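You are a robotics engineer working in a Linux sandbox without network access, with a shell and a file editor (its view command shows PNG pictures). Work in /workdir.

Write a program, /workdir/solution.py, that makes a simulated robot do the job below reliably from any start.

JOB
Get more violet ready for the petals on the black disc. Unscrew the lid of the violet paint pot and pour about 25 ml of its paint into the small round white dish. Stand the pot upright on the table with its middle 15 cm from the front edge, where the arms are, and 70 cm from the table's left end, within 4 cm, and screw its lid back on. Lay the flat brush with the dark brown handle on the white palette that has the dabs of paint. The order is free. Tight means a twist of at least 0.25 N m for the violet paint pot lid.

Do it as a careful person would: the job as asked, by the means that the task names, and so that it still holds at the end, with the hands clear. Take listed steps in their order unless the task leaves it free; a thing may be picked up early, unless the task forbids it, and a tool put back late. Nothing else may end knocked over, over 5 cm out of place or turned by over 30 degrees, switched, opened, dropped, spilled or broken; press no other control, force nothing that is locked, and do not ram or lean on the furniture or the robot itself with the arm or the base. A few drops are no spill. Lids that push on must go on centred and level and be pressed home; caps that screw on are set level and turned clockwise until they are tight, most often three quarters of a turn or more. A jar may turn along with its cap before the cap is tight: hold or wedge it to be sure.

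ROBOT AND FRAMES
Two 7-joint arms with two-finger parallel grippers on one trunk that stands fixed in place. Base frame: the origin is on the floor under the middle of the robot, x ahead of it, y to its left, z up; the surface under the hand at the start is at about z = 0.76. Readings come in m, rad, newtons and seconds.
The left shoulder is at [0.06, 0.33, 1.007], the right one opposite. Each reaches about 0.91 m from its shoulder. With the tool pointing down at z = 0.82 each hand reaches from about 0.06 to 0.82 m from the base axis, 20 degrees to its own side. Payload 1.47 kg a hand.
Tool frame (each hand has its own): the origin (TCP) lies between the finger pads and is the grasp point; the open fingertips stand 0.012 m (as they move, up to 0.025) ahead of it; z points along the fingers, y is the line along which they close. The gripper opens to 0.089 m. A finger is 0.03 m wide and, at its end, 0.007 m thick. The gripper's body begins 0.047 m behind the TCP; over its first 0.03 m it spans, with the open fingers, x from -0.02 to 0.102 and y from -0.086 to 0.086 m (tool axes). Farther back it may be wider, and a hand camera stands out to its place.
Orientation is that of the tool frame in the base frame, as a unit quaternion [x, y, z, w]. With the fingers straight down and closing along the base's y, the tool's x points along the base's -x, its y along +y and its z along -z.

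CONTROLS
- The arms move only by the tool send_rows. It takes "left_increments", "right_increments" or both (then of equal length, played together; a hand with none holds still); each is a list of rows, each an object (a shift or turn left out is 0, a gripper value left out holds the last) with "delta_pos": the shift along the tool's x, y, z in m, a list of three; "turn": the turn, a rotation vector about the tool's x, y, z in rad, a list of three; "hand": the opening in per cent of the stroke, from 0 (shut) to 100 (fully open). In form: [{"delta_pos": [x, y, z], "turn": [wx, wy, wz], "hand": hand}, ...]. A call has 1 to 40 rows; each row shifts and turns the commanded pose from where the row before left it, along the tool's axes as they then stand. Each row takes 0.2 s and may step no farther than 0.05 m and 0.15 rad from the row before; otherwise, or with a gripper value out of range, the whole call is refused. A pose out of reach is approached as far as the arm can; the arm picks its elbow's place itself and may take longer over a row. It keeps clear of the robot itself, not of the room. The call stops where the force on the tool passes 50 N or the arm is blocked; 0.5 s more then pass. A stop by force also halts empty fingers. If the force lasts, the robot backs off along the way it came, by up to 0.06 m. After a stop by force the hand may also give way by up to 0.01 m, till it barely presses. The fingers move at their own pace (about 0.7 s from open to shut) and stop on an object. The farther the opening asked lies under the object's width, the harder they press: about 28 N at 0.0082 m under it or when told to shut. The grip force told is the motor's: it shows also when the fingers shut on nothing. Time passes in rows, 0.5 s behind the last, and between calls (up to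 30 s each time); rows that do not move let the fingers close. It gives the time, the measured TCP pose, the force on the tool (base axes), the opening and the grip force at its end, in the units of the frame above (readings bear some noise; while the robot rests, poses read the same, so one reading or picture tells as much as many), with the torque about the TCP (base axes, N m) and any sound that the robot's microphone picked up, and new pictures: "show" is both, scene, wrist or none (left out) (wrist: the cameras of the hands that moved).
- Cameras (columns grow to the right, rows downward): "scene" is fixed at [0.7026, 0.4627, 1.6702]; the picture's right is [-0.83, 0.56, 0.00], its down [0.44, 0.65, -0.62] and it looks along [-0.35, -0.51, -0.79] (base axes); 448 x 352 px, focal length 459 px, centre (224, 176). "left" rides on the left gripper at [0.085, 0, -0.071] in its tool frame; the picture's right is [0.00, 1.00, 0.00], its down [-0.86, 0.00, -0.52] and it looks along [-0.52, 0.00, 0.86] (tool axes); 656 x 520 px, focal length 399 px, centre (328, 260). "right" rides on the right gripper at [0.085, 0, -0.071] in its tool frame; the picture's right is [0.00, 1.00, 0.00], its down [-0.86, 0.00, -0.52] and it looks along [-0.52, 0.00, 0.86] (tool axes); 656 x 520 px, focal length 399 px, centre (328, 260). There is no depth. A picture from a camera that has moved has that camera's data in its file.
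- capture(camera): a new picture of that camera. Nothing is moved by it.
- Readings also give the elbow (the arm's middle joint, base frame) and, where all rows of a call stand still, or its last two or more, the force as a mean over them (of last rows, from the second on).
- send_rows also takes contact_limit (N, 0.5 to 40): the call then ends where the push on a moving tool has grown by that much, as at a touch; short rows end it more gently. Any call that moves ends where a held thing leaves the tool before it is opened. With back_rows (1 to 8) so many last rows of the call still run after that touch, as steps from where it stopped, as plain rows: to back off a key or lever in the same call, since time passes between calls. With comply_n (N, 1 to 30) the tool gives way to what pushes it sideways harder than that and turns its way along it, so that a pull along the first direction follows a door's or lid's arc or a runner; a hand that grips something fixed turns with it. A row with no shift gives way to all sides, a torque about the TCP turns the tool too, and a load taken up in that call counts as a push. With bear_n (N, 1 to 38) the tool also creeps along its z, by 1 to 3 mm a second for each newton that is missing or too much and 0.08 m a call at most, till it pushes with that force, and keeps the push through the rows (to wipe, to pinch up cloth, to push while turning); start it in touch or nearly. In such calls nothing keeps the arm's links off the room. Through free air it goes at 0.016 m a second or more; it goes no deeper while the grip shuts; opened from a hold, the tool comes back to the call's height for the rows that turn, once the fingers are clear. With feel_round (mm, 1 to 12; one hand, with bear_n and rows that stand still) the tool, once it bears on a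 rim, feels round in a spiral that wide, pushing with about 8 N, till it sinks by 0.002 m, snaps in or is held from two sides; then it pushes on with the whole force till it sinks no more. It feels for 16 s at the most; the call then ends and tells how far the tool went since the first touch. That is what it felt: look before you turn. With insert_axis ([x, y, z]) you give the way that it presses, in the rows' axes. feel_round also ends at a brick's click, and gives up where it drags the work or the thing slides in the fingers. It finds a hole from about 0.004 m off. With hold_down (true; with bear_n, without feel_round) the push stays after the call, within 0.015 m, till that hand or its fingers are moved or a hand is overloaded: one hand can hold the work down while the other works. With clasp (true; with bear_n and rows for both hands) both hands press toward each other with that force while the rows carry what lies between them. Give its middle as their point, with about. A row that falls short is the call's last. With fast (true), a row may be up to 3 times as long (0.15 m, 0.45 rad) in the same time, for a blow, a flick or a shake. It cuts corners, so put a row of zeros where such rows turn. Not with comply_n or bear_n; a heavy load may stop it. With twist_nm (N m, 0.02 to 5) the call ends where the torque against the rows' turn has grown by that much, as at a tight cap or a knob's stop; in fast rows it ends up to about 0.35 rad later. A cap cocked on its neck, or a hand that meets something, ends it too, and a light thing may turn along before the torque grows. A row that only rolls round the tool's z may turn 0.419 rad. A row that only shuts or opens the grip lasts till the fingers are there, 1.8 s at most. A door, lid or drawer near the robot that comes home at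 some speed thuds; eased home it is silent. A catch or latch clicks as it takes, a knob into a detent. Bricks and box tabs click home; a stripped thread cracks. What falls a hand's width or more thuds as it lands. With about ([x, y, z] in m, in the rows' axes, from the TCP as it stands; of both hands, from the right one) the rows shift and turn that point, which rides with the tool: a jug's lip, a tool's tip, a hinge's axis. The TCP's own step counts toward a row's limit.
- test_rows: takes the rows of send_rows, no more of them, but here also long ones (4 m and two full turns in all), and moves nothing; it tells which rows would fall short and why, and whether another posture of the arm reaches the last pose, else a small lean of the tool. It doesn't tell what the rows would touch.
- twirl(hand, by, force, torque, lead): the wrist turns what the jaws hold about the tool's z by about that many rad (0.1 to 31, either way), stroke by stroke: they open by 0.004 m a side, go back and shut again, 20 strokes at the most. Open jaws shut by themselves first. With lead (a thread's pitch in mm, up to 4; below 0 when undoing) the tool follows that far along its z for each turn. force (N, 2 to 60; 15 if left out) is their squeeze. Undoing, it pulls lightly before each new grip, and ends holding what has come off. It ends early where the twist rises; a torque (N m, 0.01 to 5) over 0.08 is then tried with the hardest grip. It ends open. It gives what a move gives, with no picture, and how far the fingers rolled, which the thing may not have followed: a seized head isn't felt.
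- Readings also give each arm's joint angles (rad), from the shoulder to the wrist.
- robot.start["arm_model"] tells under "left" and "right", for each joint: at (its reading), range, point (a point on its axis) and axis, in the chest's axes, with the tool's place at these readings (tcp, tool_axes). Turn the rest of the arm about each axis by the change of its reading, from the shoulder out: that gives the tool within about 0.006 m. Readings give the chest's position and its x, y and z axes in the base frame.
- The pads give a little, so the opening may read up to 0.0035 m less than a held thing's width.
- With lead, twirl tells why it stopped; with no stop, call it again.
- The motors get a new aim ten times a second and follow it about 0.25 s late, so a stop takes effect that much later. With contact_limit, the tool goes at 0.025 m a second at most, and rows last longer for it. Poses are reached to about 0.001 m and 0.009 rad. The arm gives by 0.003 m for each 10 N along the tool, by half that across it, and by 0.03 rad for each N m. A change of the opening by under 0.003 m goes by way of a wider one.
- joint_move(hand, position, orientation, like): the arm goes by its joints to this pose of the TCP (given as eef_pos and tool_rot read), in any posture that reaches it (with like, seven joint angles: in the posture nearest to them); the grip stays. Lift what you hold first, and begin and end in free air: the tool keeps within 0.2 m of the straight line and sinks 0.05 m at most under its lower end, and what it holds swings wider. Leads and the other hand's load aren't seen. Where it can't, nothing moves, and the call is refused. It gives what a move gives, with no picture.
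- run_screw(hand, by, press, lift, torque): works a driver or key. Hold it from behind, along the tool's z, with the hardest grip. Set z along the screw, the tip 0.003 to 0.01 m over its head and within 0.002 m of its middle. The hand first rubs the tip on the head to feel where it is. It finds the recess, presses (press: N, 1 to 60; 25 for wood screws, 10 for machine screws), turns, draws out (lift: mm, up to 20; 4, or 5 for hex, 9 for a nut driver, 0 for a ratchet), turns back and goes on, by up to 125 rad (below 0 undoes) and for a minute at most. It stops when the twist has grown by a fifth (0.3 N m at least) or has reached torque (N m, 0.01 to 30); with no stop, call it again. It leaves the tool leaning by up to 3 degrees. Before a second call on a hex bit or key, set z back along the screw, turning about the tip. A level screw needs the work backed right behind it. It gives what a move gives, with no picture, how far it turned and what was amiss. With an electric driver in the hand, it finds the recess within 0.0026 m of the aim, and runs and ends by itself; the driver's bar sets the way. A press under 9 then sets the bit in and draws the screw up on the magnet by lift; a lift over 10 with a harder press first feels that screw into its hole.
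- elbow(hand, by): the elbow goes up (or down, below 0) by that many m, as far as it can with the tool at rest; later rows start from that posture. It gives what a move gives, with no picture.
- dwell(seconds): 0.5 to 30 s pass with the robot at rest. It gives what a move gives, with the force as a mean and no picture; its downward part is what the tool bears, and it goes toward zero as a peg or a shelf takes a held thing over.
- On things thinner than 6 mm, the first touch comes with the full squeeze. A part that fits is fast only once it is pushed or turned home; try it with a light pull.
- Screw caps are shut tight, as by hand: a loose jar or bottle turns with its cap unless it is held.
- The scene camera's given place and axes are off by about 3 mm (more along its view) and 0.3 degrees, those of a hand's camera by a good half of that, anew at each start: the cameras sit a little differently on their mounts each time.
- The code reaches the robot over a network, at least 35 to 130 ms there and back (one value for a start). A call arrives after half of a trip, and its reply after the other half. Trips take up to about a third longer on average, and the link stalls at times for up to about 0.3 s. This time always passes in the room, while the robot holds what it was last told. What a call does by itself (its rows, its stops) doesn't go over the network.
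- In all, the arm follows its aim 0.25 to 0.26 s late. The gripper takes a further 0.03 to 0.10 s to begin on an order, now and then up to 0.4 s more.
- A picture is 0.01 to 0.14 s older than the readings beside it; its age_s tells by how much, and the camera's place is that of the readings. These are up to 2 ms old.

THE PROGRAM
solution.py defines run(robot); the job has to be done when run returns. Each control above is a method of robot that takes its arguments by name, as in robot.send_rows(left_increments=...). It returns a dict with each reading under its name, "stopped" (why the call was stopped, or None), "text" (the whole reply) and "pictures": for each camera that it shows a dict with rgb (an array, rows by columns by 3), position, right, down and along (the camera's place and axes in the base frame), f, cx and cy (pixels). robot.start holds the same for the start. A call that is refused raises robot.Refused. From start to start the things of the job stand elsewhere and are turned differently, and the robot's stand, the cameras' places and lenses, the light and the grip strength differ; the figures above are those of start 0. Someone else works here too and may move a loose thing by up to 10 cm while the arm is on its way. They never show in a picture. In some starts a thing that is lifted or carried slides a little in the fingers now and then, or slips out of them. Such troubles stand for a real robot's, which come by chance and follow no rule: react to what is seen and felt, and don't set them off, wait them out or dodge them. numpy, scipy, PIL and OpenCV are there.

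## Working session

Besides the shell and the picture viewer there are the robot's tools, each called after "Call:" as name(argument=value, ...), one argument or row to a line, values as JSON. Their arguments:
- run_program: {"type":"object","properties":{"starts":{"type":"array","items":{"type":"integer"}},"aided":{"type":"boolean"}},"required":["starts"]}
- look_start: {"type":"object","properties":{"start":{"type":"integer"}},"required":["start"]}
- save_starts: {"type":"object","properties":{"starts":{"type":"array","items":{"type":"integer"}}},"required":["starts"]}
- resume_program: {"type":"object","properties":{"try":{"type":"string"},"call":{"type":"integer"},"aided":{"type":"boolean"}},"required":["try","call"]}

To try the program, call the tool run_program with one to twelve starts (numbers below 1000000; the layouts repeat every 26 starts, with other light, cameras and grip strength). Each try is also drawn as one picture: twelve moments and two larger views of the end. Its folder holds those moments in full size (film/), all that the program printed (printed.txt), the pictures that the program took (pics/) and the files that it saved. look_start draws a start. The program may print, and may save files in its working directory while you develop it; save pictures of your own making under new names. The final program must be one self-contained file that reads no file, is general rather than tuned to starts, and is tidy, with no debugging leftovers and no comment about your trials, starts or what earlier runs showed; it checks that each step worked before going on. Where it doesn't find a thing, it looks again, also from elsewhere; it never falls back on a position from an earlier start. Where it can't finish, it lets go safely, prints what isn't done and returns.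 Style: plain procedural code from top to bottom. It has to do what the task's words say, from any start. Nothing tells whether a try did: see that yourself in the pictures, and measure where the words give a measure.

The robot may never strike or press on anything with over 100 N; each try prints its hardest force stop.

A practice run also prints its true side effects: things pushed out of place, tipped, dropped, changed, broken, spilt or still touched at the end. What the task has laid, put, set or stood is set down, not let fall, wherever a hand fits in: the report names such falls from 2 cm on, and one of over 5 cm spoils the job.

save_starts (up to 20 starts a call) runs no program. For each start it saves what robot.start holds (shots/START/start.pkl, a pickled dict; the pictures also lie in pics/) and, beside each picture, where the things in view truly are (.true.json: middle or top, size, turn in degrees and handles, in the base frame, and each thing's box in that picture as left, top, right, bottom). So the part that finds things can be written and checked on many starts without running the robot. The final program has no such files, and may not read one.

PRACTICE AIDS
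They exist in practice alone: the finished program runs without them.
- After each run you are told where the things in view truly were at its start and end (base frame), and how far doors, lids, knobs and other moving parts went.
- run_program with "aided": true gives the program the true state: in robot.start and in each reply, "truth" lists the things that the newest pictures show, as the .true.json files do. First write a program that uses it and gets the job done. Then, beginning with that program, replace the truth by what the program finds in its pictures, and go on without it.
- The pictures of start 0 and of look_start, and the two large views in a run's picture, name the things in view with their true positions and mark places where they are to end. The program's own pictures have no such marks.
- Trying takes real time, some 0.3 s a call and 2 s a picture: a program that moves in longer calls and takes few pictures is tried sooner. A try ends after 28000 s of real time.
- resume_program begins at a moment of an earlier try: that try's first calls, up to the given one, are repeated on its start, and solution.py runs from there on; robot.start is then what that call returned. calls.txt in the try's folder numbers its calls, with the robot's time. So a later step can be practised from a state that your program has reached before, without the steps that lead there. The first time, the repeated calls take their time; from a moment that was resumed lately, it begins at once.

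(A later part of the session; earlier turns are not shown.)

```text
truly, at the end (base frame, m): violet paint pot middle [0.358, 0.03, 0.795], turned -89.0 degrees; mixing dish middle [0.276, -0.138, 0.774], turned 134.0 degrees; craft table top [0.588, -0.05, 0.76], turned -90.0 degrees; brown flat brush middle [0.594, -0.247, 0.766], turned -179.0 degrees; paint palette middle [0.594, -0.247, 0.765], turned -89.0 degrees; brown flat brush bristles middle [0.508, -0.248, 0.767], turned to 0.2 degrees (shut 0.0, open 65.0); rinse jar middle [0.67, -0.415, 0.805], turned -90.0 degrees; half-painted disc middle [0.646, -0.069, 0.761], turned 12.0 degrees; blue round brush bristles middle [0.809, -0.254, 0.764], turned to 0.3 degrees (shut 0.0, open 65.0); blue round brush middle [0.805, -0.169, 0.764], turned -87.0 degrees; paint rag middle [0.537, -0.466, 0.761], its own corners [[0.456, -0.399, 0.761], [0.475, -0.546, 0.763], [0.617, -0.532, 0.767], [0.604, -0.386, 0.762]], 100% lying open; blue paint pot lid middle [0.891, -0.19, 0.827], turned -100.0 degrees; blue paint pot middle [0.891, -0.19, 0.795], turned -100.0 degrees; black paint pot lid middle [0.915, -0.265, 0.827], turned -93.0 degrees; brush pot middle [0.83, -0.47, 0.807], turned -90.0 degrees; black paint pot middle [0.915, -0.265, 0.795], turned -93.0 degrees
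truly, parts that move: brown flat brush bristles turns from 0 (shut) to 65 (open) degrees: 0.2 at the start, 0.2 to 0.2 on the way, 0.2 at the end; turntable plate turns from 0 (shut) to 360 (open) degrees: -0 at the start, -0 to -0 on the way, -0 at the end; blue round brush bristles turns from 0 (shut) to 65 (open) degrees: 0.3 at the start, 0.3 to 0.3 on the way, 0.3 at the end; yellow wide brush bristles turns from 0 (shut) to 65 (open) degrees: 0.3 at the start, 0.3 to 0.3 on the way, 0.3 at the end
 None q [0.805, 0.981, -0.913, 1.011, 0.733, 1.436, -2.054] F [-0.9, -0.1, 1.0]  w 0.0529 0.1
   T brown flat brush [0.69, -0.092, 0.765] 121.0 0 [0.76, 0.77]
[34.5|62] move right [ 0.6906 -0.0935  0.8261] err [ 0.6 -1.5 -0.9] [-0.3 -0.1 -0.3] None q [0.848, 1.07, -0.904, 1.131, 0.798, 1.278, -2.094] F [-0.7, -0.3, 0.2]  w 0.0228 0.1
   T brown flat brush [0.69, -0.092, 0.765] 121.0 0 [0.76, 0.77]
[37.0|65] move right [ 0.6895 -0.0919  0.7878] err [-0.5  0.1  0.8] [-0.3  0.   0.2] None q [0.843, 1.11, -0.862, 1.157, 0.812, 1.206, -2.108] F [-0.7, 0.4, 0.1]  w 0.0228 0.1
[38.1|67] grip 0 right [ 0.6895 -0.0919  0.7878]  None q [0.843, 1.11, -0.862, 1.157, 0.812, 1.206, -2.108] F [1.1, 0.3, 0.4] [0.1, -0.33, -0.19] w 0.0088 27.9
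[39.7|71] move right [ 0.6902 -0.0928  0.8372] err [ 0.2 -0.8  0.2] [0.1 0.1 0.1] None q [0.845, 1.056, -0.909, 1.121, 0.794, 1.3, -2.098] F [0.0, -0.3, -0.2]  w 0.0088 27.8
   T brown flat brush [0.69, -0.093, 0.815] 121.0 1 [0.809, 0.82]
   T paint palette [0.594, -0.247, 0.765] -89.0 0 [0.76, 0.771]
[42.6|78] move right [ 0.5944 -0.2457  0.8397] err [ 0.4  1.3 -0.3] [ 0.2 -0.1 -0.2] None q [0.305, 0.389, -0.164, 1.923, 0.089, 0.834, -3.061] F [0.7, -0.2, 0.2]  w 0.0088 27.9
   T brown flat brush [0.594, -0.246, 0.817] -179.0 1 [0.812, 0.823]
   T paint palette [0.594, -0.247, 0.765] -89.0 0 [0.76, 0.771]
[44.0|80] move right [ 0.5934 -0.2468  0.8047] err [-0.6  0.2 -0.3] [ 0.1 -0.1 -0.2] None q [0.295, 0.449, -0.15, 1.948, 0.098, 0.75, -3.068] F [0.9, 0.7, 0.2]  w 0.0088 28.3
[46.1|85] move right [ 0.5941 -0.2467  0.7886] err [0.1 0.3 8.6] [-0.1 -0.   0.1] stopped in row 8 (right hand): the force on the tool changed by as much as was asked; the commanded pose now lies on the row's line, as far along as the tool got q [0.278, 0.482, -0.131, 1.946, 0.089, 0.719, -3.067] F [-0.8, 0.8, 1.2]  w 0.0088 27.7
     >> stopped in row 8 (right hand): the force on the tool changed by as much as was asked; the commanded pose now lies on the row's line, as far along as the tool got
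[47.1|86] grip 30 right [ 0.5941 -0.2467  0.7885]  None q [0.278, 0.482, -0.131, 1.946, 0.089, 0.719, -3.067] F [-0.4, 0.7, -0.3] [-0.32, 0.22, 0.3] w 0.0266 0.0
[49.0|89] move right [ 0.5932 -0.2474  0.9503] err [-0.8 -0.4  0.3] [-0.1 -0.   0.1] None q [0.264, 0.246, -0.122, 1.782, 0.031, 1.115, -3.03] F [0.1, -0.5, 0.5]  w 0.0266 0.0
   T brown flat brush [0.594, -0.247, 0.766] -179.0 0 [0.761, 0.771]
   T paint palette [0.594, -0.247, 0.765] -89.0 0 [0.76, 0.771]

start 4: the program ran to its end; ended at 51 s after 24 calls; force stops 0; side effects: none; picture: runs/006_start4/film.png
truly, at the start (base frame, m): violet paint pot middle [0.42, 0.2, 0.795], turned -90.0 degrees; mixing dish middle [0.545, 0.154, 0.774], turned -24.0 degrees; craft table top [0.588, 0.0, 0.76], turned -90.0 degrees; brown flat brush middle [0.69, -0.042, 0.765], turned 121.0 degrees; paint palette middle [0.404, -0.15, 0.765], turned 132.0 degrees; violet paint pot lid middle [0.42, 0.2, 0.827], turned -90.0 degrees; half-painted disc middle [0.646, -0.019, 0.761], turned 12.0 degrees; brown flat brush bristles middle [0.645, 0.032, 0.766], turned to 0.2 degrees (shut 0.0, open 65.0); turntable plate middle [0.6, 0.33, 0.801], turned to -0.0 degrees (shut 0.0, open 360.0); bouquet disc middle [0.69, 0.135, 0.761], turned -90.0 degrees; painting turntable middle [0.6, 0.33, 0.776], turned -90.0 degrees; yellow wide brush middle [0.56, 0.459, 0.765], turned 3.0 degrees; blue round brush middle [0.805, -0.119, 0.764], turned -87.0 degrees
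truly, at the end (base frame, m): violet paint pot middle [0.358, 0.08, 0.795], turned -90.0 degrees; mixing dish middle [0.545, 0.154, 0.774], turned -24.0 degrees; craft table top [0.588, 0.0, 0.76], turned -90.0 degrees; brown flat brush middle [0.404, -0.15, 0.766], turned -138.0 degrees; paint palette middle [0.404, -0.15, 0.765], turned 132.0 degrees; brown flat brush bristles middle [0.34, -0.207, 0.767], turned to 0.2 degrees (shut 0.0, open 65.0); violet paint pot lid middle [0.358, 0.08, 0.827], turned -90.0 degrees; half-painted disc middle [0.646, -0.019, 0.761], turned 12.0 degrees; paint rag middle [0.537, -0.416, 0.761], its own corners [[0.456, -0.349, 0.761], [0.475, -0.496, 0.763], [0.617, -0.482, 0.767], [0.604, -0.336, 0.762]], 100% lying open; rinse jar middle [0.67, -0.365, 0.805], turned -90.0 degrees; turntable plate middle [0.6, 0.33, 0.801], turned to -0.0 degrees (shut 0.0, open 360.0); painting turntable middle [0.6, 0.33, 0.776], turned -90.0 degrees; blue round brush middle [0.805, -0.119, 0.764], turned -87.0 degrees; bouquet disc middle [0.69, 0.135, 0.761], turned -90.0 degrees
truly, parts that move: brown flat brush bristles turns from 0 (shut) to 65 (open) degrees: 0.2 at the start, 0.2 to 0.2 on the way, 0.2 at the end; turntable plate turns from 0 (shut) to 360 (open) degrees: -0 at the start, -0 to -0 on the way, -0 at the end; blue round brush bristles turns from 0 (shut) to 65 (open) degrees: 0.3 at the start, 0.3 to 0.3 on the way, 0.3 at the end; yellow wide brush bristles turns from 0 (shut) to 65 (open) degrees: 0.3 at the start, 0.3 to 0.3 on the way, 0.3 at the end
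 0.2] None q [0.51, 0.932, -0.183, 0.834, 0.147, 1.389, -1.742] F [-0.2, -0.4, -0.1]  w 0.0527 0.0
   T brown flat brush [0.69, -0.042, 0.765] 121.0 0 [0.76, 0.77]
[34.8|59] move right [ 0.6906 -0.041   0.8276] err [0.6 1.  0.6] [ 0.1 -0.1 -0.3] None q [0.541, 0.976, -0.215, 0.988, 0.194, 1.194, -1.758] F [0.3, 0.5, 0.6]  w 0.023 0.0
   T brown flat brush [0.69, -0.042, 0.765] 121.0 0 [0.76, 0.77]
[37.4|63] move right [ 0.6903 -0.0421  0.7871] err [ 0.3 -0.1  0.1] [ 0.2 -0.1  0.2] None q [0.536, 1.016, -0.199, 1.03, 0.192, 1.108, -1.77] F [-0.5, 0.7, 0.6]  w 0.023 0.0
[38.4|65] grip 0 right [ 0.6903 -0.0421  0.7871]  None q [0.536, 1.016, -0.199, 1.03, 0.192, 1.108, -1.77] F [-0.3, -0.2, -1.0] [-0.12, 0.03, 0.11] w 0.0086 27.8
[40.0|68] move right [ 0.6904 -0.0415  0.8379] err [0.4 0.5 0.9] [-0.2  0.1  0.2] None q [0.531, 0.97, -0.197, 0.962, 0.171, 1.227, -1.756] F [-0.4, 0.3, 0.1]  w 0.0086 28.1
   T brown flat brush [0.69, -0.041, 0.816] 121.0 0 [0.811, 0.821]
   T paint palette [0.404, -0.15, 0.765] 132.0 0 [0.76, 0.771]
[44.8|77] move right [ 0.4031 -0.1496  0.8393] err [-0.9  0.4 -0.7] [-0.3 -0.1 -0.1] None q [-1.251, 0.321, 1.73, 2.494, -0.476, 0.761, -3.03] F [0.3, 0.3, 0.1]  w 0.0086 27.7
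   T brown flat brush [0.403, -0.15, 0.817] -138.0 1 [0.812, 0.822]
   T paint palette [0.404, -0.15, 0.765] 132.0 0 [0.76, 0.771]
[46.3|80] move right [ 0.4039 -0.1502  0.8049] err [-0.1 -0.2 -0.1] [ 0.4  0.  -0.1] None q [-1.012, 0.375, 1.45, 2.508, -0.609, 0.679, -2.946] F [-0.3, -0.3, -0.5]  w 0.0086 27.9
[48.4|84] move right [ 0.4042 -0.1499  0.7882] err [0.2 0.1 8.2] [ 0.3  0.1 -0.1] stopped in row 8 (right hand): the force on the tool changed by as much as was asked; the commanded pose now lies on the row's line, as far along as the tool got q [-0.935, 0.489, 1.36, 2.492, -0.784, 0.7, -2.824] F [-0.6, 0.1, 0.5]  w 0.0086 28.3
     >> stopped in row 8 (right hand): the force on the tool changed by as much as was asked; the commanded pose now lies on the row's line, as far along as the tool got
[49.4|86] grip 30 right [ 0.4042 -0.1499  0.7882]  None q [-0.935, 0.489, 1.36, 2.492, -0.784, 0.7, -2.824] F [-0.4, -0.5, 0.4] [0.07, -0.15, 0.24] w 0.0265 0.1
[51.4|89] move right [ 0.403  -0.149   0.9512] err [-1.   1.   1.2] [-0.3 -0.1 -0.1] None q [-1.372, 0.649, 2.039, 2.314, -0.616, 1.229, -2.875] F [-0.2, -0.3, -0.8]  w 0.0265 0.1
   T brown flat brush [0.404, -0.15, 0.766] -138.0 0 [0.761, 0.771]
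   T paint palette [0.404, -0.15, 0.765] 132.0 0 [0.76, 0.771]

start 5: the program ran to its end; ended at 49 s after 24 calls; force stops 0; side effects: none; picture: runs/006_start5/film.png
truly, at the start (base frame, m): violet paint pot middle [0.47, 0.2, 0.795], turned -90.0 degrees; mixing dish middle [0.283, 0.065, 0.774], turned -64.0 degrees; craft table top [0.638, 0.0, 0.76], turned -90.0 degrees; brown flat brush middle [0.74, -0.042, 0.765], turned 121.0 degrees; paint palette middle [0.644, -0.197, 0.765], turned -89.0 degrees; violet paint pot lid middle [0.47, 0.2, 0.827], turned -90.0 degrees; turntable plate middle [0.65, 0.33, 0.801], turned to -0.0 degrees (shut 0.0, open 360.0); painting turntable middle [0.65, 0.33, 0.776], turned -90.0 degrees; yellow wide brush middle [0.61, 0.459, 0.765], turned 3.0 degrees; yellow wide brush bristles middle [0.703, 0.464, 0.766], turned to 0.3 degrees (shut 0.0, open 65.0); bouquet disc middle [0.74, 0.135, 0.761], turned -90.0 degrees
truly, at the end (base frame, m): violet paint pot middle [0.411, 0.081, 0.795], turned -90.0 degrees; mixing dish middle [0.283, 0.065, 0.774], turned -64.0 degrees; craft table top [0.638, 0.0, 0.76], turned -90.0 degrees; brown flat brush middle [0.645, -0.194, 0.766], turned -179.0 degrees; paint palette middle [0.644, -0.197, 0.765], turned -89.0 degrees; brown flat brush bristles middle [0.559, -0.196, 0.767], turned to 0.2 degrees (shut 0.0, open 65.0); rinse jar middle [0.72, -0.365, 0.805], turned -90.0 degrees; half-painted disc middle [0.696, -0.019, 0.761], turned 12.0 degrees; blue round brush middle [0.855, -0.119, 0.764], turned -87.0 degrees; paint rag middle [0.587, -0.416, 0.761], its own corners [[0.506, -0.349, 0.761], [0.525, -0.496, 0.763], [0.667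, -0.482, 0.767], [0.654, -0.336, 0.762]], 100% lying open; blue paint pot lid middle [0.941, -0.14, 0.827], turned -100.0 degrees; blue paint pot middle [0.941, -0.14, 0.795], turned -100.0 degrees; black paint pot lid middle [0.965, -0.215, 0.827], turned -93.0 degrees; violet paint pot lid middle [0.411, 0.081, 0.827], turned -90.0 degrees; brush pot middle [0.88, -0.42, 0.807], turned -90.0 degrees; black paint pot middle [0.965, -0.215, 0.795], turned -93.0 degrees
truly, parts that move: turntable plate turns from 0 (shut) to 360 (open) degrees: -0 at the start, -0 to -0 on the way, -0 at the end; yellow wide brush bristles turns from 0 (shut) to 65 (open) degrees: 0.3 at the start, 0.3 to 0.3 on the way, 0.3 at the end; brown flat brush bristles turns from 0 (shut) to 65 (open) degrees: 0.2 at the start, 0.2 to 0.2 on the way, 0.2 at the end; blue round brush bristles turns from 0 (shut) to 65 (open) degrees: 0.3 at the start, 0.3 to 0.3 on the way, 0.3 at the end
  0.1] None q [0.7, 0.925, -0.595, 0.983, 0.511, 1.206, -1.922] F [0.3, -0.2, -0.6]  w 0.0526 0.0
   T brown flat brush [0.74, -0.042, 0.765] 121.0 0 [0.76, 0.77]
[34.8|66] move right [ 0.7313 -0.0454  0.828 ] err [ 0.1  0.3 -0.8] [-0.2 -0.1  0.1] None q [0.675, 1.049, -0.541, 0.983, 0.524, 1.075, -1.923] F [-0.1, 0.2, 0.1]  w 0.0227 0.0
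   T brown flat brush [0.74, -0.042, 0.765] 121.0 0 [0.76, 0.77]
[37.4|69] move right [ 0.737  -0.0434  0.7895] err [0.3 0.  0.3] [0.1 0.2 0.1] None q [0.644, 1.131, -0.506, 0.932, 0.531, 1.038, -1.92] F [-0.7, 0.3, -1.4]  w 0.0227 0.1
[38.5|71] grip 0 right [ 0.737  -0.0434  0.7895]  None q [0.644, 1.131, -0.506, 0.934, 0.531, 1.037, -1.92] F [-0.1, 0.4, -0.5] [-0.25, 0.0, 0.04] w 0.0084 27.9
[40.1|75] move right [ 0.7285 -0.0466  0.8376] err [-1.3 -0.3 -1.1] [-0.2 -0.4 -0.4] None q [0.698, 1.026, -0.571, 1.011, 0.543, 1.08, -1.925] F [0.2, -0.1, -0.6]  w 0.0084 27.4
   T brown flat brush [0.732, -0.045, 0.814] 120.0 1 [0.809, 0.818]
   T paint palette [0.644, -0.197, 0.765] -89.0 0 [0.76, 0.771]
[43.1|82] move right [ 0.6446 -0.1969  0.8409] err [0.6 0.1 0.9] [-0.1  0.5  0.1] None q [0.105, 0.543, 0.089, 1.686, 0.126, 0.881, -3.06] F [-0.8, 0.0, -0.5]  w 0.0084 27.8
   T brown flat brush [0.644, -0.193, 0.817] -179.0 1 [0.811, 0.822]
   T paint palette [0.644, -0.197, 0.765] -89.0 0 [0.76, 0.771]
[44.5|85] move right [ 0.6442 -0.196   0.8059] err [0.2 1.  0.9] [ 0.3 -0.4  0.2] None q [0.099, 0.59, 0.098, 1.728, 0.129, 0.78, -3.072] F [0.5, -0.1, 0.0]  w 0.0084 27.7
[46.6|88] move right [ 0.6448 -0.1973  0.7902] err [ 0.8 -0.3 10.2] [ 0.1 -0.2  0.1] stopped in row 7 (right hand): the force on the tool changed by as much as was asked; the commanded pose now lies on the row's line, as far along as the tool got q [-0.017, 0.632, 0.232, 1.726, 0.009, 0.752, -3.0] F [0.5, -0.2, 1.4]  w 0.0084 27.8
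     >> stopped in row 7 (right hand): the force on the tool changed by as much as was asked; the commanded pose now lies on the row's line, as far along as the tool got
[47.5|90] grip 30 right [ 0.6447 -0.1974  0.7901]  None q [-0.017, 0.632, 0.232, 1.726, 0.009, 0.752, -2.998] F [0.0, -0.9, 0.8] [0.31, -0.02, -0.05] w 0.027 0.1
[49.3|93] move right [ 0.6443 -0.1963  0.9496] err [ 0.3  0.7 -0.4] [-0.1  0.2 -0.2] None q [-0.051, 0.431, 0.279, 1.553, 0.028, 1.126, -2.969] F [0.9, -0.2, 0.1]  w 0.027 0.0
   T brown flat brush [0.645, -0.194, 0.766] -179.0 0 [0.761, 0.771]
   T paint palette [0.644, -0.197, 0.765] -89.0 0 [0.76, 0.771]

start 6: the program ran to its end; ended at 50 s after 24 calls; force stops 0; side effects: none; picture: runs/006_start6/film.png
truly, at the start (base frame, m): violet paint pot middle [0.42, 0.2, 0.795], turned -90.0 degrees; mixing dish middle [0.388, -0.199, 0.774], turned 173.0 degrees; craft table top [0.588, 0.0, 0.76], turned -90.0 degrees; brown flat brush middle [0.69, -0.042, 0.765], turned 121.0 degrees; paint palette middle [0.594, -0.197, 0.765], turned -89.0 degrees; violet paint pot lid middle [0.42, 0.2, 0.827], turned -90.0 degrees; turntable plate middle [0.6, 0.33, 0.801], turned to -0.0 degrees (shut 0.0, open 360.0); painting turntable middle [0.6, 0.33, 0.776], turned -90.0 degrees; brown flat brush bristles middle [0.645, 0.032, 0.766], turned to 0.2 degrees (shut 0.0, open 65.0); bouquet disc middle [0.69, 0.135, 0.761], turned -90.0 degrees; half-painted disc middle [0.646, -0.019, 0.761], turned 12.0 degrees; paint rag middle [0.537, -0.416, 0.761], its own corners [[0.456, -0.349, 0.761], [0.475, -0.496, 0.763], [0.617, -0.482, 0.767], [0.604, -0.336, 0.762]], 100% lying open; rinse jar middle [0.67, -0.365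, 0.805], turned -90.0 degrees; yellow wide brush middle [0.56, 0.459, 0.765], turned 3.0 degrees; yellow wide brush bristles middle [0.653, 0.464, 0.766], turned to 0.3 degrees (shut 0.0, open 65.0)
truly, at the end (base frame, m): violet paint pot middle [0.359, 0.082, 0.795], turned -90.0 degrees; mixing dish middle [0.388, -0.199, 0.774], turned 173.0 degrees; craft table top [0.588, 0.0, 0.76], turned -90.0 degrees; brown flat brush middle [0.596, -0.198, 0.766], turned -179.0 degrees; paint palette middle [0.595, -0.198, 0.765], turned -89.0 degrees; brown flat brush bristles middle [0.51, -0.2, 0.767], turned to 0.2 degrees (shut 0.0, open 65.0); rinse jar middle [0.67, -0.365, 0.805], turned -90.0 degrees; half-painted disc middle [0.648, -0.017, 0.761], turned 12.0 degrees; blue round brush bristles middle [0.809, -0.204, 0.764], turned to 0.3 degrees (shut 0.0, open 65.0); blue round brush middle [0.805, -0.119, 0.764], turned -87.0 degrees; paint rag middle [0.537, -0.416, 0.761], its own corners [[0.456, -0.349, 0.761], [0.475, -0.496, 0.763], [0.617, -0.482, 0.767], [0.604, -0.336, 0.762]], 100% lying open; blue paint pot lid middle [0.891, -0.14, 0.827], turned -100.0 degrees; blue paint pot middle [0.891, -0.14, 0.795], turned -100.0 degrees; black paint pot lid middle [0.915, -0.215, 0.827], turned -93.0 degrees; violet paint pot lid middle [0.359, 0.082, 0.827], turned -90.0 degrees; red paint pot lid middle [0.903, -0.065, 0.827], turned -77.0 degrees
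truly, parts that move: turntable plate turns from 0 (shut) to 360 (open) degrees: -0 at the start, -0 to -0 on the way, -0 at the end; brown flat brush bristles turns from 0 (shut) to 65 (open) degrees: 0.2 at the start, 0.2 to 0.2 on the way, 0.2 at the end; yellow wide brush bristles turns from 0 (shut) to 65 (open) degrees: 0.3 at the start, 0.3 to 0.3 on the way, 0.3 at the end; blue round brush bristles turns from 0 (shut) to 65 (open) degrees: 0.3 at the start, 0.3 to 0.3 on the way, 0.3 at the end
] None q [0.74, 1.04, -0.789, 0.805, 0.661, 1.487, -1.909] F [0.1, 0.1, 0.0]  w 0.0528 0.0
   T brown flat brush [0.69, -0.042, 0.765] 121.0 0 [0.76, 0.77]
[34.7|61] move right [ 0.6916 -0.0428  0.8279] err [ 1.6 -0.8  0.9] [-0.1 -0.4 -0.1] None q [0.798, 1.101, -0.785, 0.965, 0.71, 1.302, -1.958] F [-0.1, -0.5, -0.2]  w 0.0228 0.0
   T brown flat brush [0.69, -0.042, 0.765] 121.0 0 [0.76, 0.77]
[37.3|64] move right [ 0.6897 -0.0406  0.7863] err [-0.3  1.4 -0.7] [ 0.3 -0.  -0.1] None q [0.794, 1.147, -0.747, 0.991, 0.721, 1.23, -1.965] F [0.1, -0.6, 1.5]  w 0.0228 0.3
[38.5|66] grip 0 right [ 0.6897 -0.0405  0.7861]  None q [0.796, 1.147, -0.747, 0.993, 0.721, 1.229, -1.965] F [0.3, 0.1, 2.2] [-0.24, -0.16, 2.33] w 0.0087 27.1
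[40.1|70] move right [ 0.6899 -0.0418  0.8379] err [-0.1  0.2  0.9] [-0.1  0.3 -0.1] None q [0.777, 1.084, -0.752, 0.941, 0.672, 1.328, -1.939] F [-0.4, 0.1, -0.8]  w 0.0087 26.6
   T brown flat brush [0.69, -0.042, 0.817] 121.0 0 [0.813, 0.822]
   T paint palette [0.594, -0.197, 0.765] -89.0 0 [0.76, 0.771]
[43.1|74] move right [ 0.5937 -0.1987  0.8382] err [-0.3 -1.7 -1.8] [-0.2 -0.3  0.1] None q [0.583, 0.44, -0.377, 1.883, 0.202, 0.853, -3.058] F [0.2, 0.0, 0.4]  w 0.0087 26.8
   T brown flat brush [0.594, -0.199, 0.817] -179.0 0 [0.813, 0.822]
   T paint palette [0.594, -0.197, 0.765] -89.0 0 [0.76, 0.771]
[44.5|76] move right [ 0.5949 -0.1952  0.8049] err [ 0.9  1.8 -0.1] [0.1 0.  0.1] None q [0.532, 0.499, -0.312, 1.89, 0.213, 0.785, -3.06] F [-0.4, 0.4, 0.2]  w 0.0087 27.3
[46.8|80] move right [ 0.5959 -0.1974  0.7869] err [ 1.9 -0.4  6.9] [0.1 0.  0.1] stopped in row 9 (right hand): the force on the tool changed by as much as was asked; the commanded pose now lies on the row's line, as far along as the tool got q [0.483, 0.529, -0.264, 1.894, 0.199, 0.744, -3.054] F [0.2, 0.4, 0.4]  w 0.0087 27.2
     >> stopped in row 9 (right hand): the force on the tool changed by as much as was asked; the commanded pose now lies on the row's line, as far along as the tool got
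[47.8|81] grip 30 right [ 0.5949 -0.1967  0.7871]  None q [0.485, 0.527, -0.262, 1.897, 0.197, 0.744, -3.051] F [-0.7, -1.4, -0.2] [-0.27, 0.48, 0.62] w 0.0264 0.1
[49.8|84] move right [ 0.5946 -0.1977  0.9513] err [ 0.6 -0.7  1.3] [0.1 0.  0.1] None q [0.478, 0.291, -0.269, 1.73, 0.087, 1.133, -2.979] F [-0.2, 0.4, 1.0]  w 0.0264 0.1
   T brown flat brush [0.596, -0.198, 0.766] -179.0 0 [0.761, 0.771]
   T paint palette [0.595, -0.198, 0.765] -89.0 0 [0.76, 0.771]

start 7: the program ran to its end; ended at 50 s after 24 calls; force stops 0; side effects: none; picture: runs/006_start7/film.png
truly, at the start (base frame, m): violet paint pot middle [0.42, 0.25, 0.795], turned -90.0 degrees; mixing dish middle [0.311, 0.064, 0.774], turned -167.0 degrees; craft table top [0.588, 0.05, 0.76], turned -90.0 degrees; brown flat brush middle [0.69, 0.008, 0.765], turned 121.0 degrees; paint palette middle [0.38, -0.142, 0.765], turned -86.0 degrees; violet paint pot lid middle [0.42, 0.25, 0.827], turned -90.0 degrees; turntable plate middle [0.6, 0.38, 0.801], turned to -0.0 degrees (shut 0.0, open 360.0); half-painted disc middle [0.646, 0.031, 0.761], turned 12.0 degrees; brown flat brush bristles middle [0.645, 0.082, 0.766], turned to 0.2 degrees (shut 0.0, open 65.0); painting turntable middle [0.6, 0.38, 0.776], turned -90.0 degrees; paint rag middle [0.537, -0.366, 0.761], its own corners [[0.456, -0.299, 0.761], [0.475, -0.446, 0.763], [0.617, -0.431, 0.767], [0.604, -0.286, 0.762]], 100% lying open
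truly, at the end (base frame, m): violet paint pot middle [0.356, 0.152, 0.795], turned -90.0 degrees; mixing dish middle [0.311, 0.064, 0.774], turned -167.0 degrees; craft table top [0.588, 0.05, 0.76], turned -90.0 degrees; brown flat brush middle [0.381, -0.149, 0.766], turned -176.0 degrees; paint palette middle [0.381, -0.149, 0.765], turned -86.0 degrees; brown flat brush bristles middle [0.296, -0.155, 0.767], turned to 0.2 degrees (shut 0.0, open 65.0); violet paint pot lid middle [0.356, 0.152, 0.827], turned -90.0 degrees; paint rag middle [0.537, -0.366, 0.761], its own corners [[0.456, -0.299, 0.761], [0.475, -0.446, 0.763], [0.617, -0.431, 0.767], [0.604, -0.286, 0.762]], 100% lying open; half-painted disc middle [0.647, 0.031, 0.761], turned 12.0 degrees; rinse jar middle [0.67, -0.315, 0.805], turned -90.0 degrees; turntable plate middle [0.6, 0.38, 0.801], turned to -0.0 degrees (shut 0.0, open 360.0); painting turntable middle [0.6, 0.38, 0.776], turned -90.0 degrees; yellow wide brush middle [0.56, 0.509, 0.765], turned 3.0 degrees
truly, parts that move: turntable plate turns from 0 (shut) to 360 (open) degrees: -0 at the start, -0 to -0 on the way, -0 at the end; brown flat brush bristles turns from 0 (shut) to 65 (open) degrees: 0.2 at the start, 0.2 to 0.2 on the way, 0.2 at the end; blue round brush bristles turns from 0 (shut) to 65 (open) degrees: 0.3 at the start, 0.3 to 0.3 on the way, 0.3 at the end; yellow wide brush bristles turns from 0 (shut) to 65 (open) degrees: 0.3 at the start, 0.3 to 0.3 on the way, 0.3 at the end
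] [ 0.  -0.1  0.2] None q [0.611, 0.935, -0.258, 0.846, 0.215, 1.321, -1.7] F [0.4, -0.5, 0.1]  w 0.0529 0.0
   T brown flat brush [0.69, 0.008, 0.765] 121.0 0 [0.76, 0.77]
[34.2|59] move right [0.688  0.0049 0.8289] err [ 1.3 -1.3  1. ] [-0.1  0.1 -0.4] None q [0.63, 1.014, -0.283, 0.937, 0.262, 1.162, -1.719] F [-0.1, 0.5, 0.7]  w 0.0229 0.1
   T brown flat brush [0.69, 0.008, 0.765] 121.0 0 [0.76, 0.77]
[36.9|62] move right [0.6879 0.0077 0.7873] err [-0.9  0.4 -0.6] [-0.1  0.1  0.2] None q [0.627, 1.072, -0.264, 0.951, 0.26, 1.091, -1.726] F [-0.4, 0.2, 1.5]  w 0.0229 0.0
[37.8|64] grip 0 right [0.6876 0.0077 0.7871]  None q [0.627, 1.066, -0.262, 0.963, 0.262, 1.082, -1.728] F [-1.0, -0.3, 0.4] [-0.06, 0.37, 0.63] w 0.0087 28.0
[39.4|68] move right [0.6871 0.0061 0.8379] err [0.9 0.1 0. ] [0.1 0.1 0.1] None q [0.621, 1.0, -0.262, 0.934, 0.241, 1.175, -1.717] F [-0.6, -0.3, 0.1]  w 0.0087 27.8
   T brown flat brush [0.688, 0.007, 0.816] 121.0 2 [0.811, 0.821]
   T paint palette [0.38, -0.142, 0.765] -86.0 0 [0.76, 0.771]
[43.8|75] move right [ 0.3788 -0.1417  0.8388] err [-1.2  0.3 -1.2] [-0.2 -0.2 -0.5] None q [0.665, -0.131, -0.152, 2.604, 0.042, 0.637, -2.724] F [-0.5, -0.7, 0.3]  w 0.0087 27.7
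   T brown flat brush [0.379, -0.141, 0.818] -176.0 7 [0.812, 0.823]
   T paint palette [0.38, -0.142, 0.765] -86.0 0 [0.76, 0.771]
[45.2|77] move right [ 0.38   -0.1422  0.8048] err [ 0.  -0.2 -0.2] [-0.2 -0.3  0.1] None q [0.668, -0.031, -0.154, 2.623, 0.082, 0.52, -2.77] F [-0.5, 0.3, 0.1]  w 0.0087 27.7
[47.4|80] move right [ 0.3812 -0.1423  0.7875] err [ 1.2 -0.3  7.5] [0.1 0.1 0.6] stopped in row 8 (right hand): the force on the tool changed by as much as was asked; the commanded pose now lies on the row's line, as far along as the tool got q [0.668, 0.03, -0.152, 2.623, 0.129, 0.468, -2.82] F [-0.1, -0.1, 0.8]  w 0.0087 27.1
     >> stopped in row 8 (right hand): the force on the tool changed by as much as was asked; the commanded pose now lies on the row's line, as far along as the tool got
[48.4|82] grip 30 right [ 0.3805 -0.1431  0.7876]  None q [0.668, 0.026, -0.152, 2.627, 0.126, 0.468, -2.81] F [0.0, -0.1, 1.2] [-0.23, 0.35, 1.44] w 0.0264 0.0
[50.3|85] move right [ 0.38   -0.1416  0.9489] err [ 0.   0.4 -1.1] [0.1 0.2 0.1] None q [0.642, -0.333, -0.129, 2.435, 0.012, 1.011, -2.702] F [-0.8, 0.3, 0.3]  w 0.0264 0.1
   T brown flat brush [0.381, -0.149, 0.766] -176.0 0 [0.761, 0.771]
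   T paint palette [0.381, -0.149, 0.765] -86.0 0 [0.76, 0.771]

start 8: the program ran to its end; ended at 49 s after 24 calls; force stops 0; side effects: none; picture: runs/006_start8/film.png
truly, at the start (base frame, m): violet paint pot middle [0.42, 0.15, 0.795], turned -90.0 degrees; mixing dish middle [0.39, -0.123, 0.774], turned 76.0 degrees; craft table top [0.588, -0.05, 0.76], turned -90.0 degrees; brown flat brush middle [0.69, -0.092, 0.765], turned 121.0 degrees; paint palette middle [0.594, -0.247, 0.765], turned -89.0 degrees; violet paint pot lid middle [0.42, 0.15, 0.827], turned -90.0 degrees; turntable plate middle [0.6, 0.28, 0.801], turned to -0.0 degrees (shut 0.0, open 360.0); half-painted disc middle [0.646, -0.069, 0.761], turned 12.0 degrees; paint rag middle [0.537, -0.466, 0.761], its own corners [[0.456, -0.399, 0.761], [0.475, -0.546, 0.763], [0.617, -0.532, 0.767], [0.604, -0.386, 0.762]], 100% lying open; rinse jar middle [0.67, -0.415, 0.805], turned -90.0 degrees; brown flat brush bristles middle [0.645, -0.018, 0.766], turned to 0.2 degrees (shut 0.0, open 65.0); yellow wide brush middle [0.56, 0.409, 0.765], turned 3.0 degrees; bouquet disc middle [0.69, 0.085, 0.761], turned -90.0 degrees; yellow wide brush bristles middle [0.653, 0.414, 0.766], turned to 0.3 degrees (shut 0.0, open 65.0)
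truly, at the end (base frame, m): violet paint pot middle [0.357, 0.029, 0.795], turned -89.0 degrees; mixing dish middle [0.39, -0.123, 0.774], turned 76.0 degrees; craft table top [0.588, -0.05, 0.76], turned -90.0 degrees; brown flat brush middle [0.593, -0.248, 0.766], turned -179.0 degrees; paint palette middle [0.594, -0.247, 0.765], turned -89.0 degrees; brown flat brush bristles middle [0.507, -0.249, 0.767], turned to 0.2 degrees (shut 0.0, open 65.0); rinse jar middle [0.67, -0.415, 0.805], turned -90.0 degrees; half-painted disc middle [0.646, -0.069, 0.761], turned 12.0 degrees; blue round brush bristles middle [0.809, -0.254, 0.764], turned to 0.3 degrees (shut 0.0, open 65.0); blue round brush middle [0.805, -0.169, 0.764], turned -87.0 degrees; paint rag middle [0.537, -0.466, 0.761], its own corners [[0.456, -0.399, 0.761], [0.475, -0.546, 0.763], [0.617, -0.532, 0.767], [0.604, -0.386, 0.762]], 100% lying open; blue paint pot lid middle [0.891, -0.19, 0.827], turned -100.0 degrees; blue paint pot middle [0.891, -0.19, 0.795], turned -100.0 degrees; black paint pot lid middle [0.915, -0.265, 0.827], turned -93.0 degrees; brush pot middle [0.83, -0.47, 0.807], turned -90.0 degrees; black paint pot middle [0.915, -0.265, 0.795], turned -93.0 degrees
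truly, parts that move: turntable plate turns from 0 (shut) to 360 (open) degrees: -0 at the start, -0 to -0 on the way, -0 at the end; brown flat brush bristles turns from 0 (shut) to 65 (open) degrees: 0.2 at the start, 0.2 to 0.2 on the way, 0.2 at the end; yellow wide brush bristles turns from 0 (shut) to 65 (open) degrees: 0.3 at the start, 0.3 to 0.3 on the way, 0.3 at the end; blue round brush bristles turns from 0 (shut) to 65 (open) degrees: 0.3 at the start, 0.3 to 0.3 on the way, 0.3 at the end
 q [0.808, 0.984, -0.913, 1.007, 0.723, 1.435, -2.046] F [-0.7, 0.6, -0.2]  w 0.0527 0.1
   T brown flat brush [0.69, -0.092, 0.765] 121.0 0 [0.76, 0.77]
[34.4|65] move right [ 0.6893 -0.0914  0.8264] err [-0.7  0.6 -0.6] [0.4 0.2 0. ] None q [0.843, 1.065, -0.895, 1.131, 0.801, 1.283, -2.1] F [-0.7, 0.2, 0.0]  w 0.0227 0.1
   T brown flat brush [0.69, -0.092, 0.765] 121.0 0 [0.76, 0.77]
[36.9|67] move right [ 0.6909 -0.0927  0.7868] err [ 0.9 -0.7 -0.2] [ 0.2 -0.1  0. ] None q [0.836, 1.11, -0.857, 1.157, 0.815, 1.203, -2.112] F [0.2, -0.7, 0.2]  w 0.0227 0.0
[38.1|69] grip 0 right [ 0.691  -0.0929  0.7868]  None q [0.836, 1.114, -0.857, 1.152, 0.81, 1.206, -2.107] F [1.3, 0.2, 0.8] [0.34, -0.16, 0.75] w 0.0088 28.3
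[39.6|73] move right [ 0.6878 -0.0906  0.8385] err [-2.2  1.4  1.5] [-0.1  0.1 -0.1] None q [0.853, 1.047, -0.906, 1.131, 0.785, 1.297, -2.091] F [-0.7, -0.1, -0.2]  w 0.0088 28.0
   T brown flat brush [0.688, -0.09, 0.817] 121.0 1 [0.812, 0.822]
   T paint palette [0.594, -0.247, 0.765] -89.0 0 [0.76, 0.771]
[42.6|79] move right [ 0.5959 -0.2477  0.8388] err [ 1.9 -0.7 -1.2] [-0.1  0.2  0.1] None q [0.279, 0.396, -0.14, 1.909, 0.072, 0.843, -3.056] F [0.4, -0.2, -0.7]  w 0.0088 28.3
   T brown flat brush [0.595, -0.248, 0.817] -179.0 1 [0.812, 0.823]
   T paint palette [0.594, -0.247, 0.765] -89.0 0 [0.76, 0.771]
[44.0|82] move right [ 0.5936 -0.2474  0.8046] err [-0.4 -0.4 -0.4] [ 0.2 -0.3  0.1] None q [0.271, 0.445, -0.126, 1.951, 0.082, 0.744, -3.065] F [-0.6, 0.4, 0.4]  w 0.0088 28.1
[46.2|86] move right [ 0.5934 -0.2477  0.788 ] err [-0.6 -0.7  8. ] [ 0.2 -0.3  0.1] stopped in row 8 (right hand): the force on the tool changed by as much as was asked; the commanded pose now lies on the row's line, as far along as the tool got q [0.206, 0.475, -0.058, 1.958, 0.044, 0.705, -3.039] F [-0.4, 0.6, 0.5]  w 0.0088 28.0
     >> stopped in row 8 (right hand): the force on the tool changed by as much as was asked; the commanded pose now lies on the row's line, as far along as the tool got
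[47.2|88] grip 30 right [ 0.5934 -0.2477  0.7879]  None q [0.208, 0.475, -0.058, 1.958, 0.045, 0.705, -3.039] F [-0.1, -0.6, 0.1] [-0.07, -0.08, 0.07] w 0.0265 0.1
[49.2|92] move right [ 0.5954 -0.2469  0.95  ] err [1.4 0.1 0. ] [-0.1  0.2  0. ] None q [0.19, 0.257, -0.04, 1.768, 0.01, 1.122, -3.012] F [-0.5, 0.2, 0.2]  w 0.0265 0.1
   T brown flat brush [0.593, -0.248, 0.766] -179.0 0 [0.761, 0.771]
   T paint palette [0.594, -0.247, 0.765] -89.0 0 [0.76, 0.771]

start 9: the program ran to its end; ended at 50 s after 24 calls; force stops 0; side effects: none; picture: runs/006_start9/film.png
truly, at the start (base frame, m): violet paint pot middle [0.42, 0.25, 0.795], turned -90.0 degrees; mixing dish middle [0.253, -0.045, 0.774], turned 123.0 degrees; craft table top [0.588, 0.05, 0.76], turned -90.0 degrees; brown flat brush middle [0.69, 0.008, 0.765], turned 121.0 degrees; paint palette middle [0.594, -0.147, 0.765], turned -89.0 degrees; violet paint pot lid middle [0.42, 0.25, 0.827], turned -90.0 degrees; turntable plate middle [0.6, 0.38, 0.801], turned to -0.0 degrees (shut 0.0, open 360.0); yellow wide brush middle [0.56, 0.509, 0.765], turned 3.0 degrees; yellow wide brush bristles middle [0.653, 0.514, 0.766], turned to 0.3 degrees (shut 0.0, open 65.0); old silver disc middle [0.54, 0.63, 0.761], turned -78.0 degrees; stirring stick middle [0.77, 0.385, 0.761], turned -82.0 degrees; bouquet disc middle [0.69, 0.185, 0.761], turned -90.0 degrees; half-painted disc middle [0.646, 0.031, 0.761], turned 12.0 degrees
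truly, at the end (base frame, m): violet paint pot middle [0.358, 0.129, 0.795], turned -90.0 degrees; mixing dish middle [0.253, -0.045, 0.774], turned 123.0 degrees; craft table top [0.588, 0.05, 0.76], turned -90.0 degrees; brown flat brush middle [0.594, -0.146, 0.766], turned -179.0 degrees; paint palette middle [0.595, -0.147, 0.765], turned -89.0 degrees; brown flat brush bristles middle [0.508, -0.147, 0.767], turned to 0.2 degrees (shut 0.0, open 65.0); rinse jar middle [0.67, -0.315, 0.805], turned -90.0 degrees; half-painted disc middle [0.646, 0.031, 0.761], turned 12.0 degrees; blue round brush bristles middle [0.809, -0.154, 0.764], turned to 0.3 degrees (shut 0.0, open 65.0); blue round brush middle [0.805, -0.068, 0.764], turned -87.0 degrees; paint rag middle [0.537, -0.366, 0.761], its own corners [[0.456, -0.299, 0.761], [0.475, -0.446, 0.763], [0.617, -0.431, 0.767], [0.604, -0.286, 0.762]], 100% lying open; violet paint pot lid middle [0.358, 0.129, 0.827], turned -90.0 degrees; blue paint pot lid middle [0.891, -0.09, 0.827], turned -100.0 degrees; blue paint pot middle [0.891, -0.09, 0.795], turned -100.0 degrees; black paint pot lid middle [0.915, -0.165, 0.827], turned -93.0 degrees; brush pot middle [0.83, -0.37, 0.807], turned -90.0 degrees
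truly, parts that move: turntable plate turns from 0 (shut) to 360 (open) degrees: -0 at the start, -0 to -0 on the way, -0 at the end; yellow wide brush bristles turns from 0 (shut) to 65 (open) degrees: 0.3 at the start, 0.3 to 0.3 on the way, 0.3 at the end; blue round brush bristles turns from 0 (shut) to 65 (open) degrees: 0.3 at the start, 0.3 to 0.3 on the way, 0.3 at the end; brown flat brush bristles turns from 0 (shut) to 65 (open) degrees: 0.2 at the start, 0.2 to 0.2 on the way, 0.2 at the end; lamp head turns from -20 (shut) to 50 (open) degrees: 14 at the start, 14 to 14 on the way, 14 at the end
.3] [0.3 0.1 0.2] None q [0.668, 0.953, -0.401, 0.843, 0.34, 1.339, -1.751] F [-0.8, 0.1, 0.3]  w 0.0529 0.1
   T brown flat brush [0.69, 0.008, 0.765] 121.0 0 [0.76, 0.77]
[34.9|61] move right [0.6864 0.006  0.828 ] err [-0.3 -0.2  0.1] [-0.1 -0.1 -0.2] None q [0.702, 1.03, -0.424, 0.948, 0.391, 1.171, -1.772] F [0.3, -0.2, -0.1]  w 0.0223 0.0
   T brown flat brush [0.69, 0.008, 0.765] 121.0 0 [0.76, 0.77]
[37.5|64] move right [0.689  0.007  0.7883] err [ 0.2 -0.3  0.4] [-0.1 -0.2  0.3] None q [0.689, 1.093, -0.4, 0.944, 0.393, 1.11, -1.78] F [0.2, -0.4, -0.3]  w 0.0223 0.1
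[38.8|66] grip 0 right [0.689  0.007  0.7885]  None q [0.689, 1.093, -0.4, 0.944, 0.393, 1.11, -1.782] F [0.5, 0.3, 0.0] [0.02, 0.04, 0.27] w 0.0085 28.2
[40.4|70] move right [0.6869 0.0062 0.8374] err [ 0.7  0.2 -0.5] [-0.  -0.2 -0.2] None q [0.689, 1.019, -0.403, 0.934, 0.367, 1.189, -1.761] F [1.7, 0.1, 0.3]  w 0.0085 27.3
   T brown flat brush [0.688, 0.008, 0.814] 121.0 3 [0.809, 0.82]
   T paint palette [0.594, -0.147, 0.765] -89.0 0 [0.76, 0.771]
[43.4|76] move right [ 0.5937 -0.1468  0.8401] err [-0.3  0.2  0.1] [-0.1  0.5  0.2] None q [0.592, 0.469, -0.314, 1.82, 0.255, 0.878, -3.018] F [0.1, -0.5, -0.2]  w 0.0085 27.6
   T brown flat brush [0.593, -0.145, 0.817] -179.0 3 [0.811, 0.823]
   T paint palette [0.594, -0.147, 0.765] -89.0 0 [0.76, 0.771]
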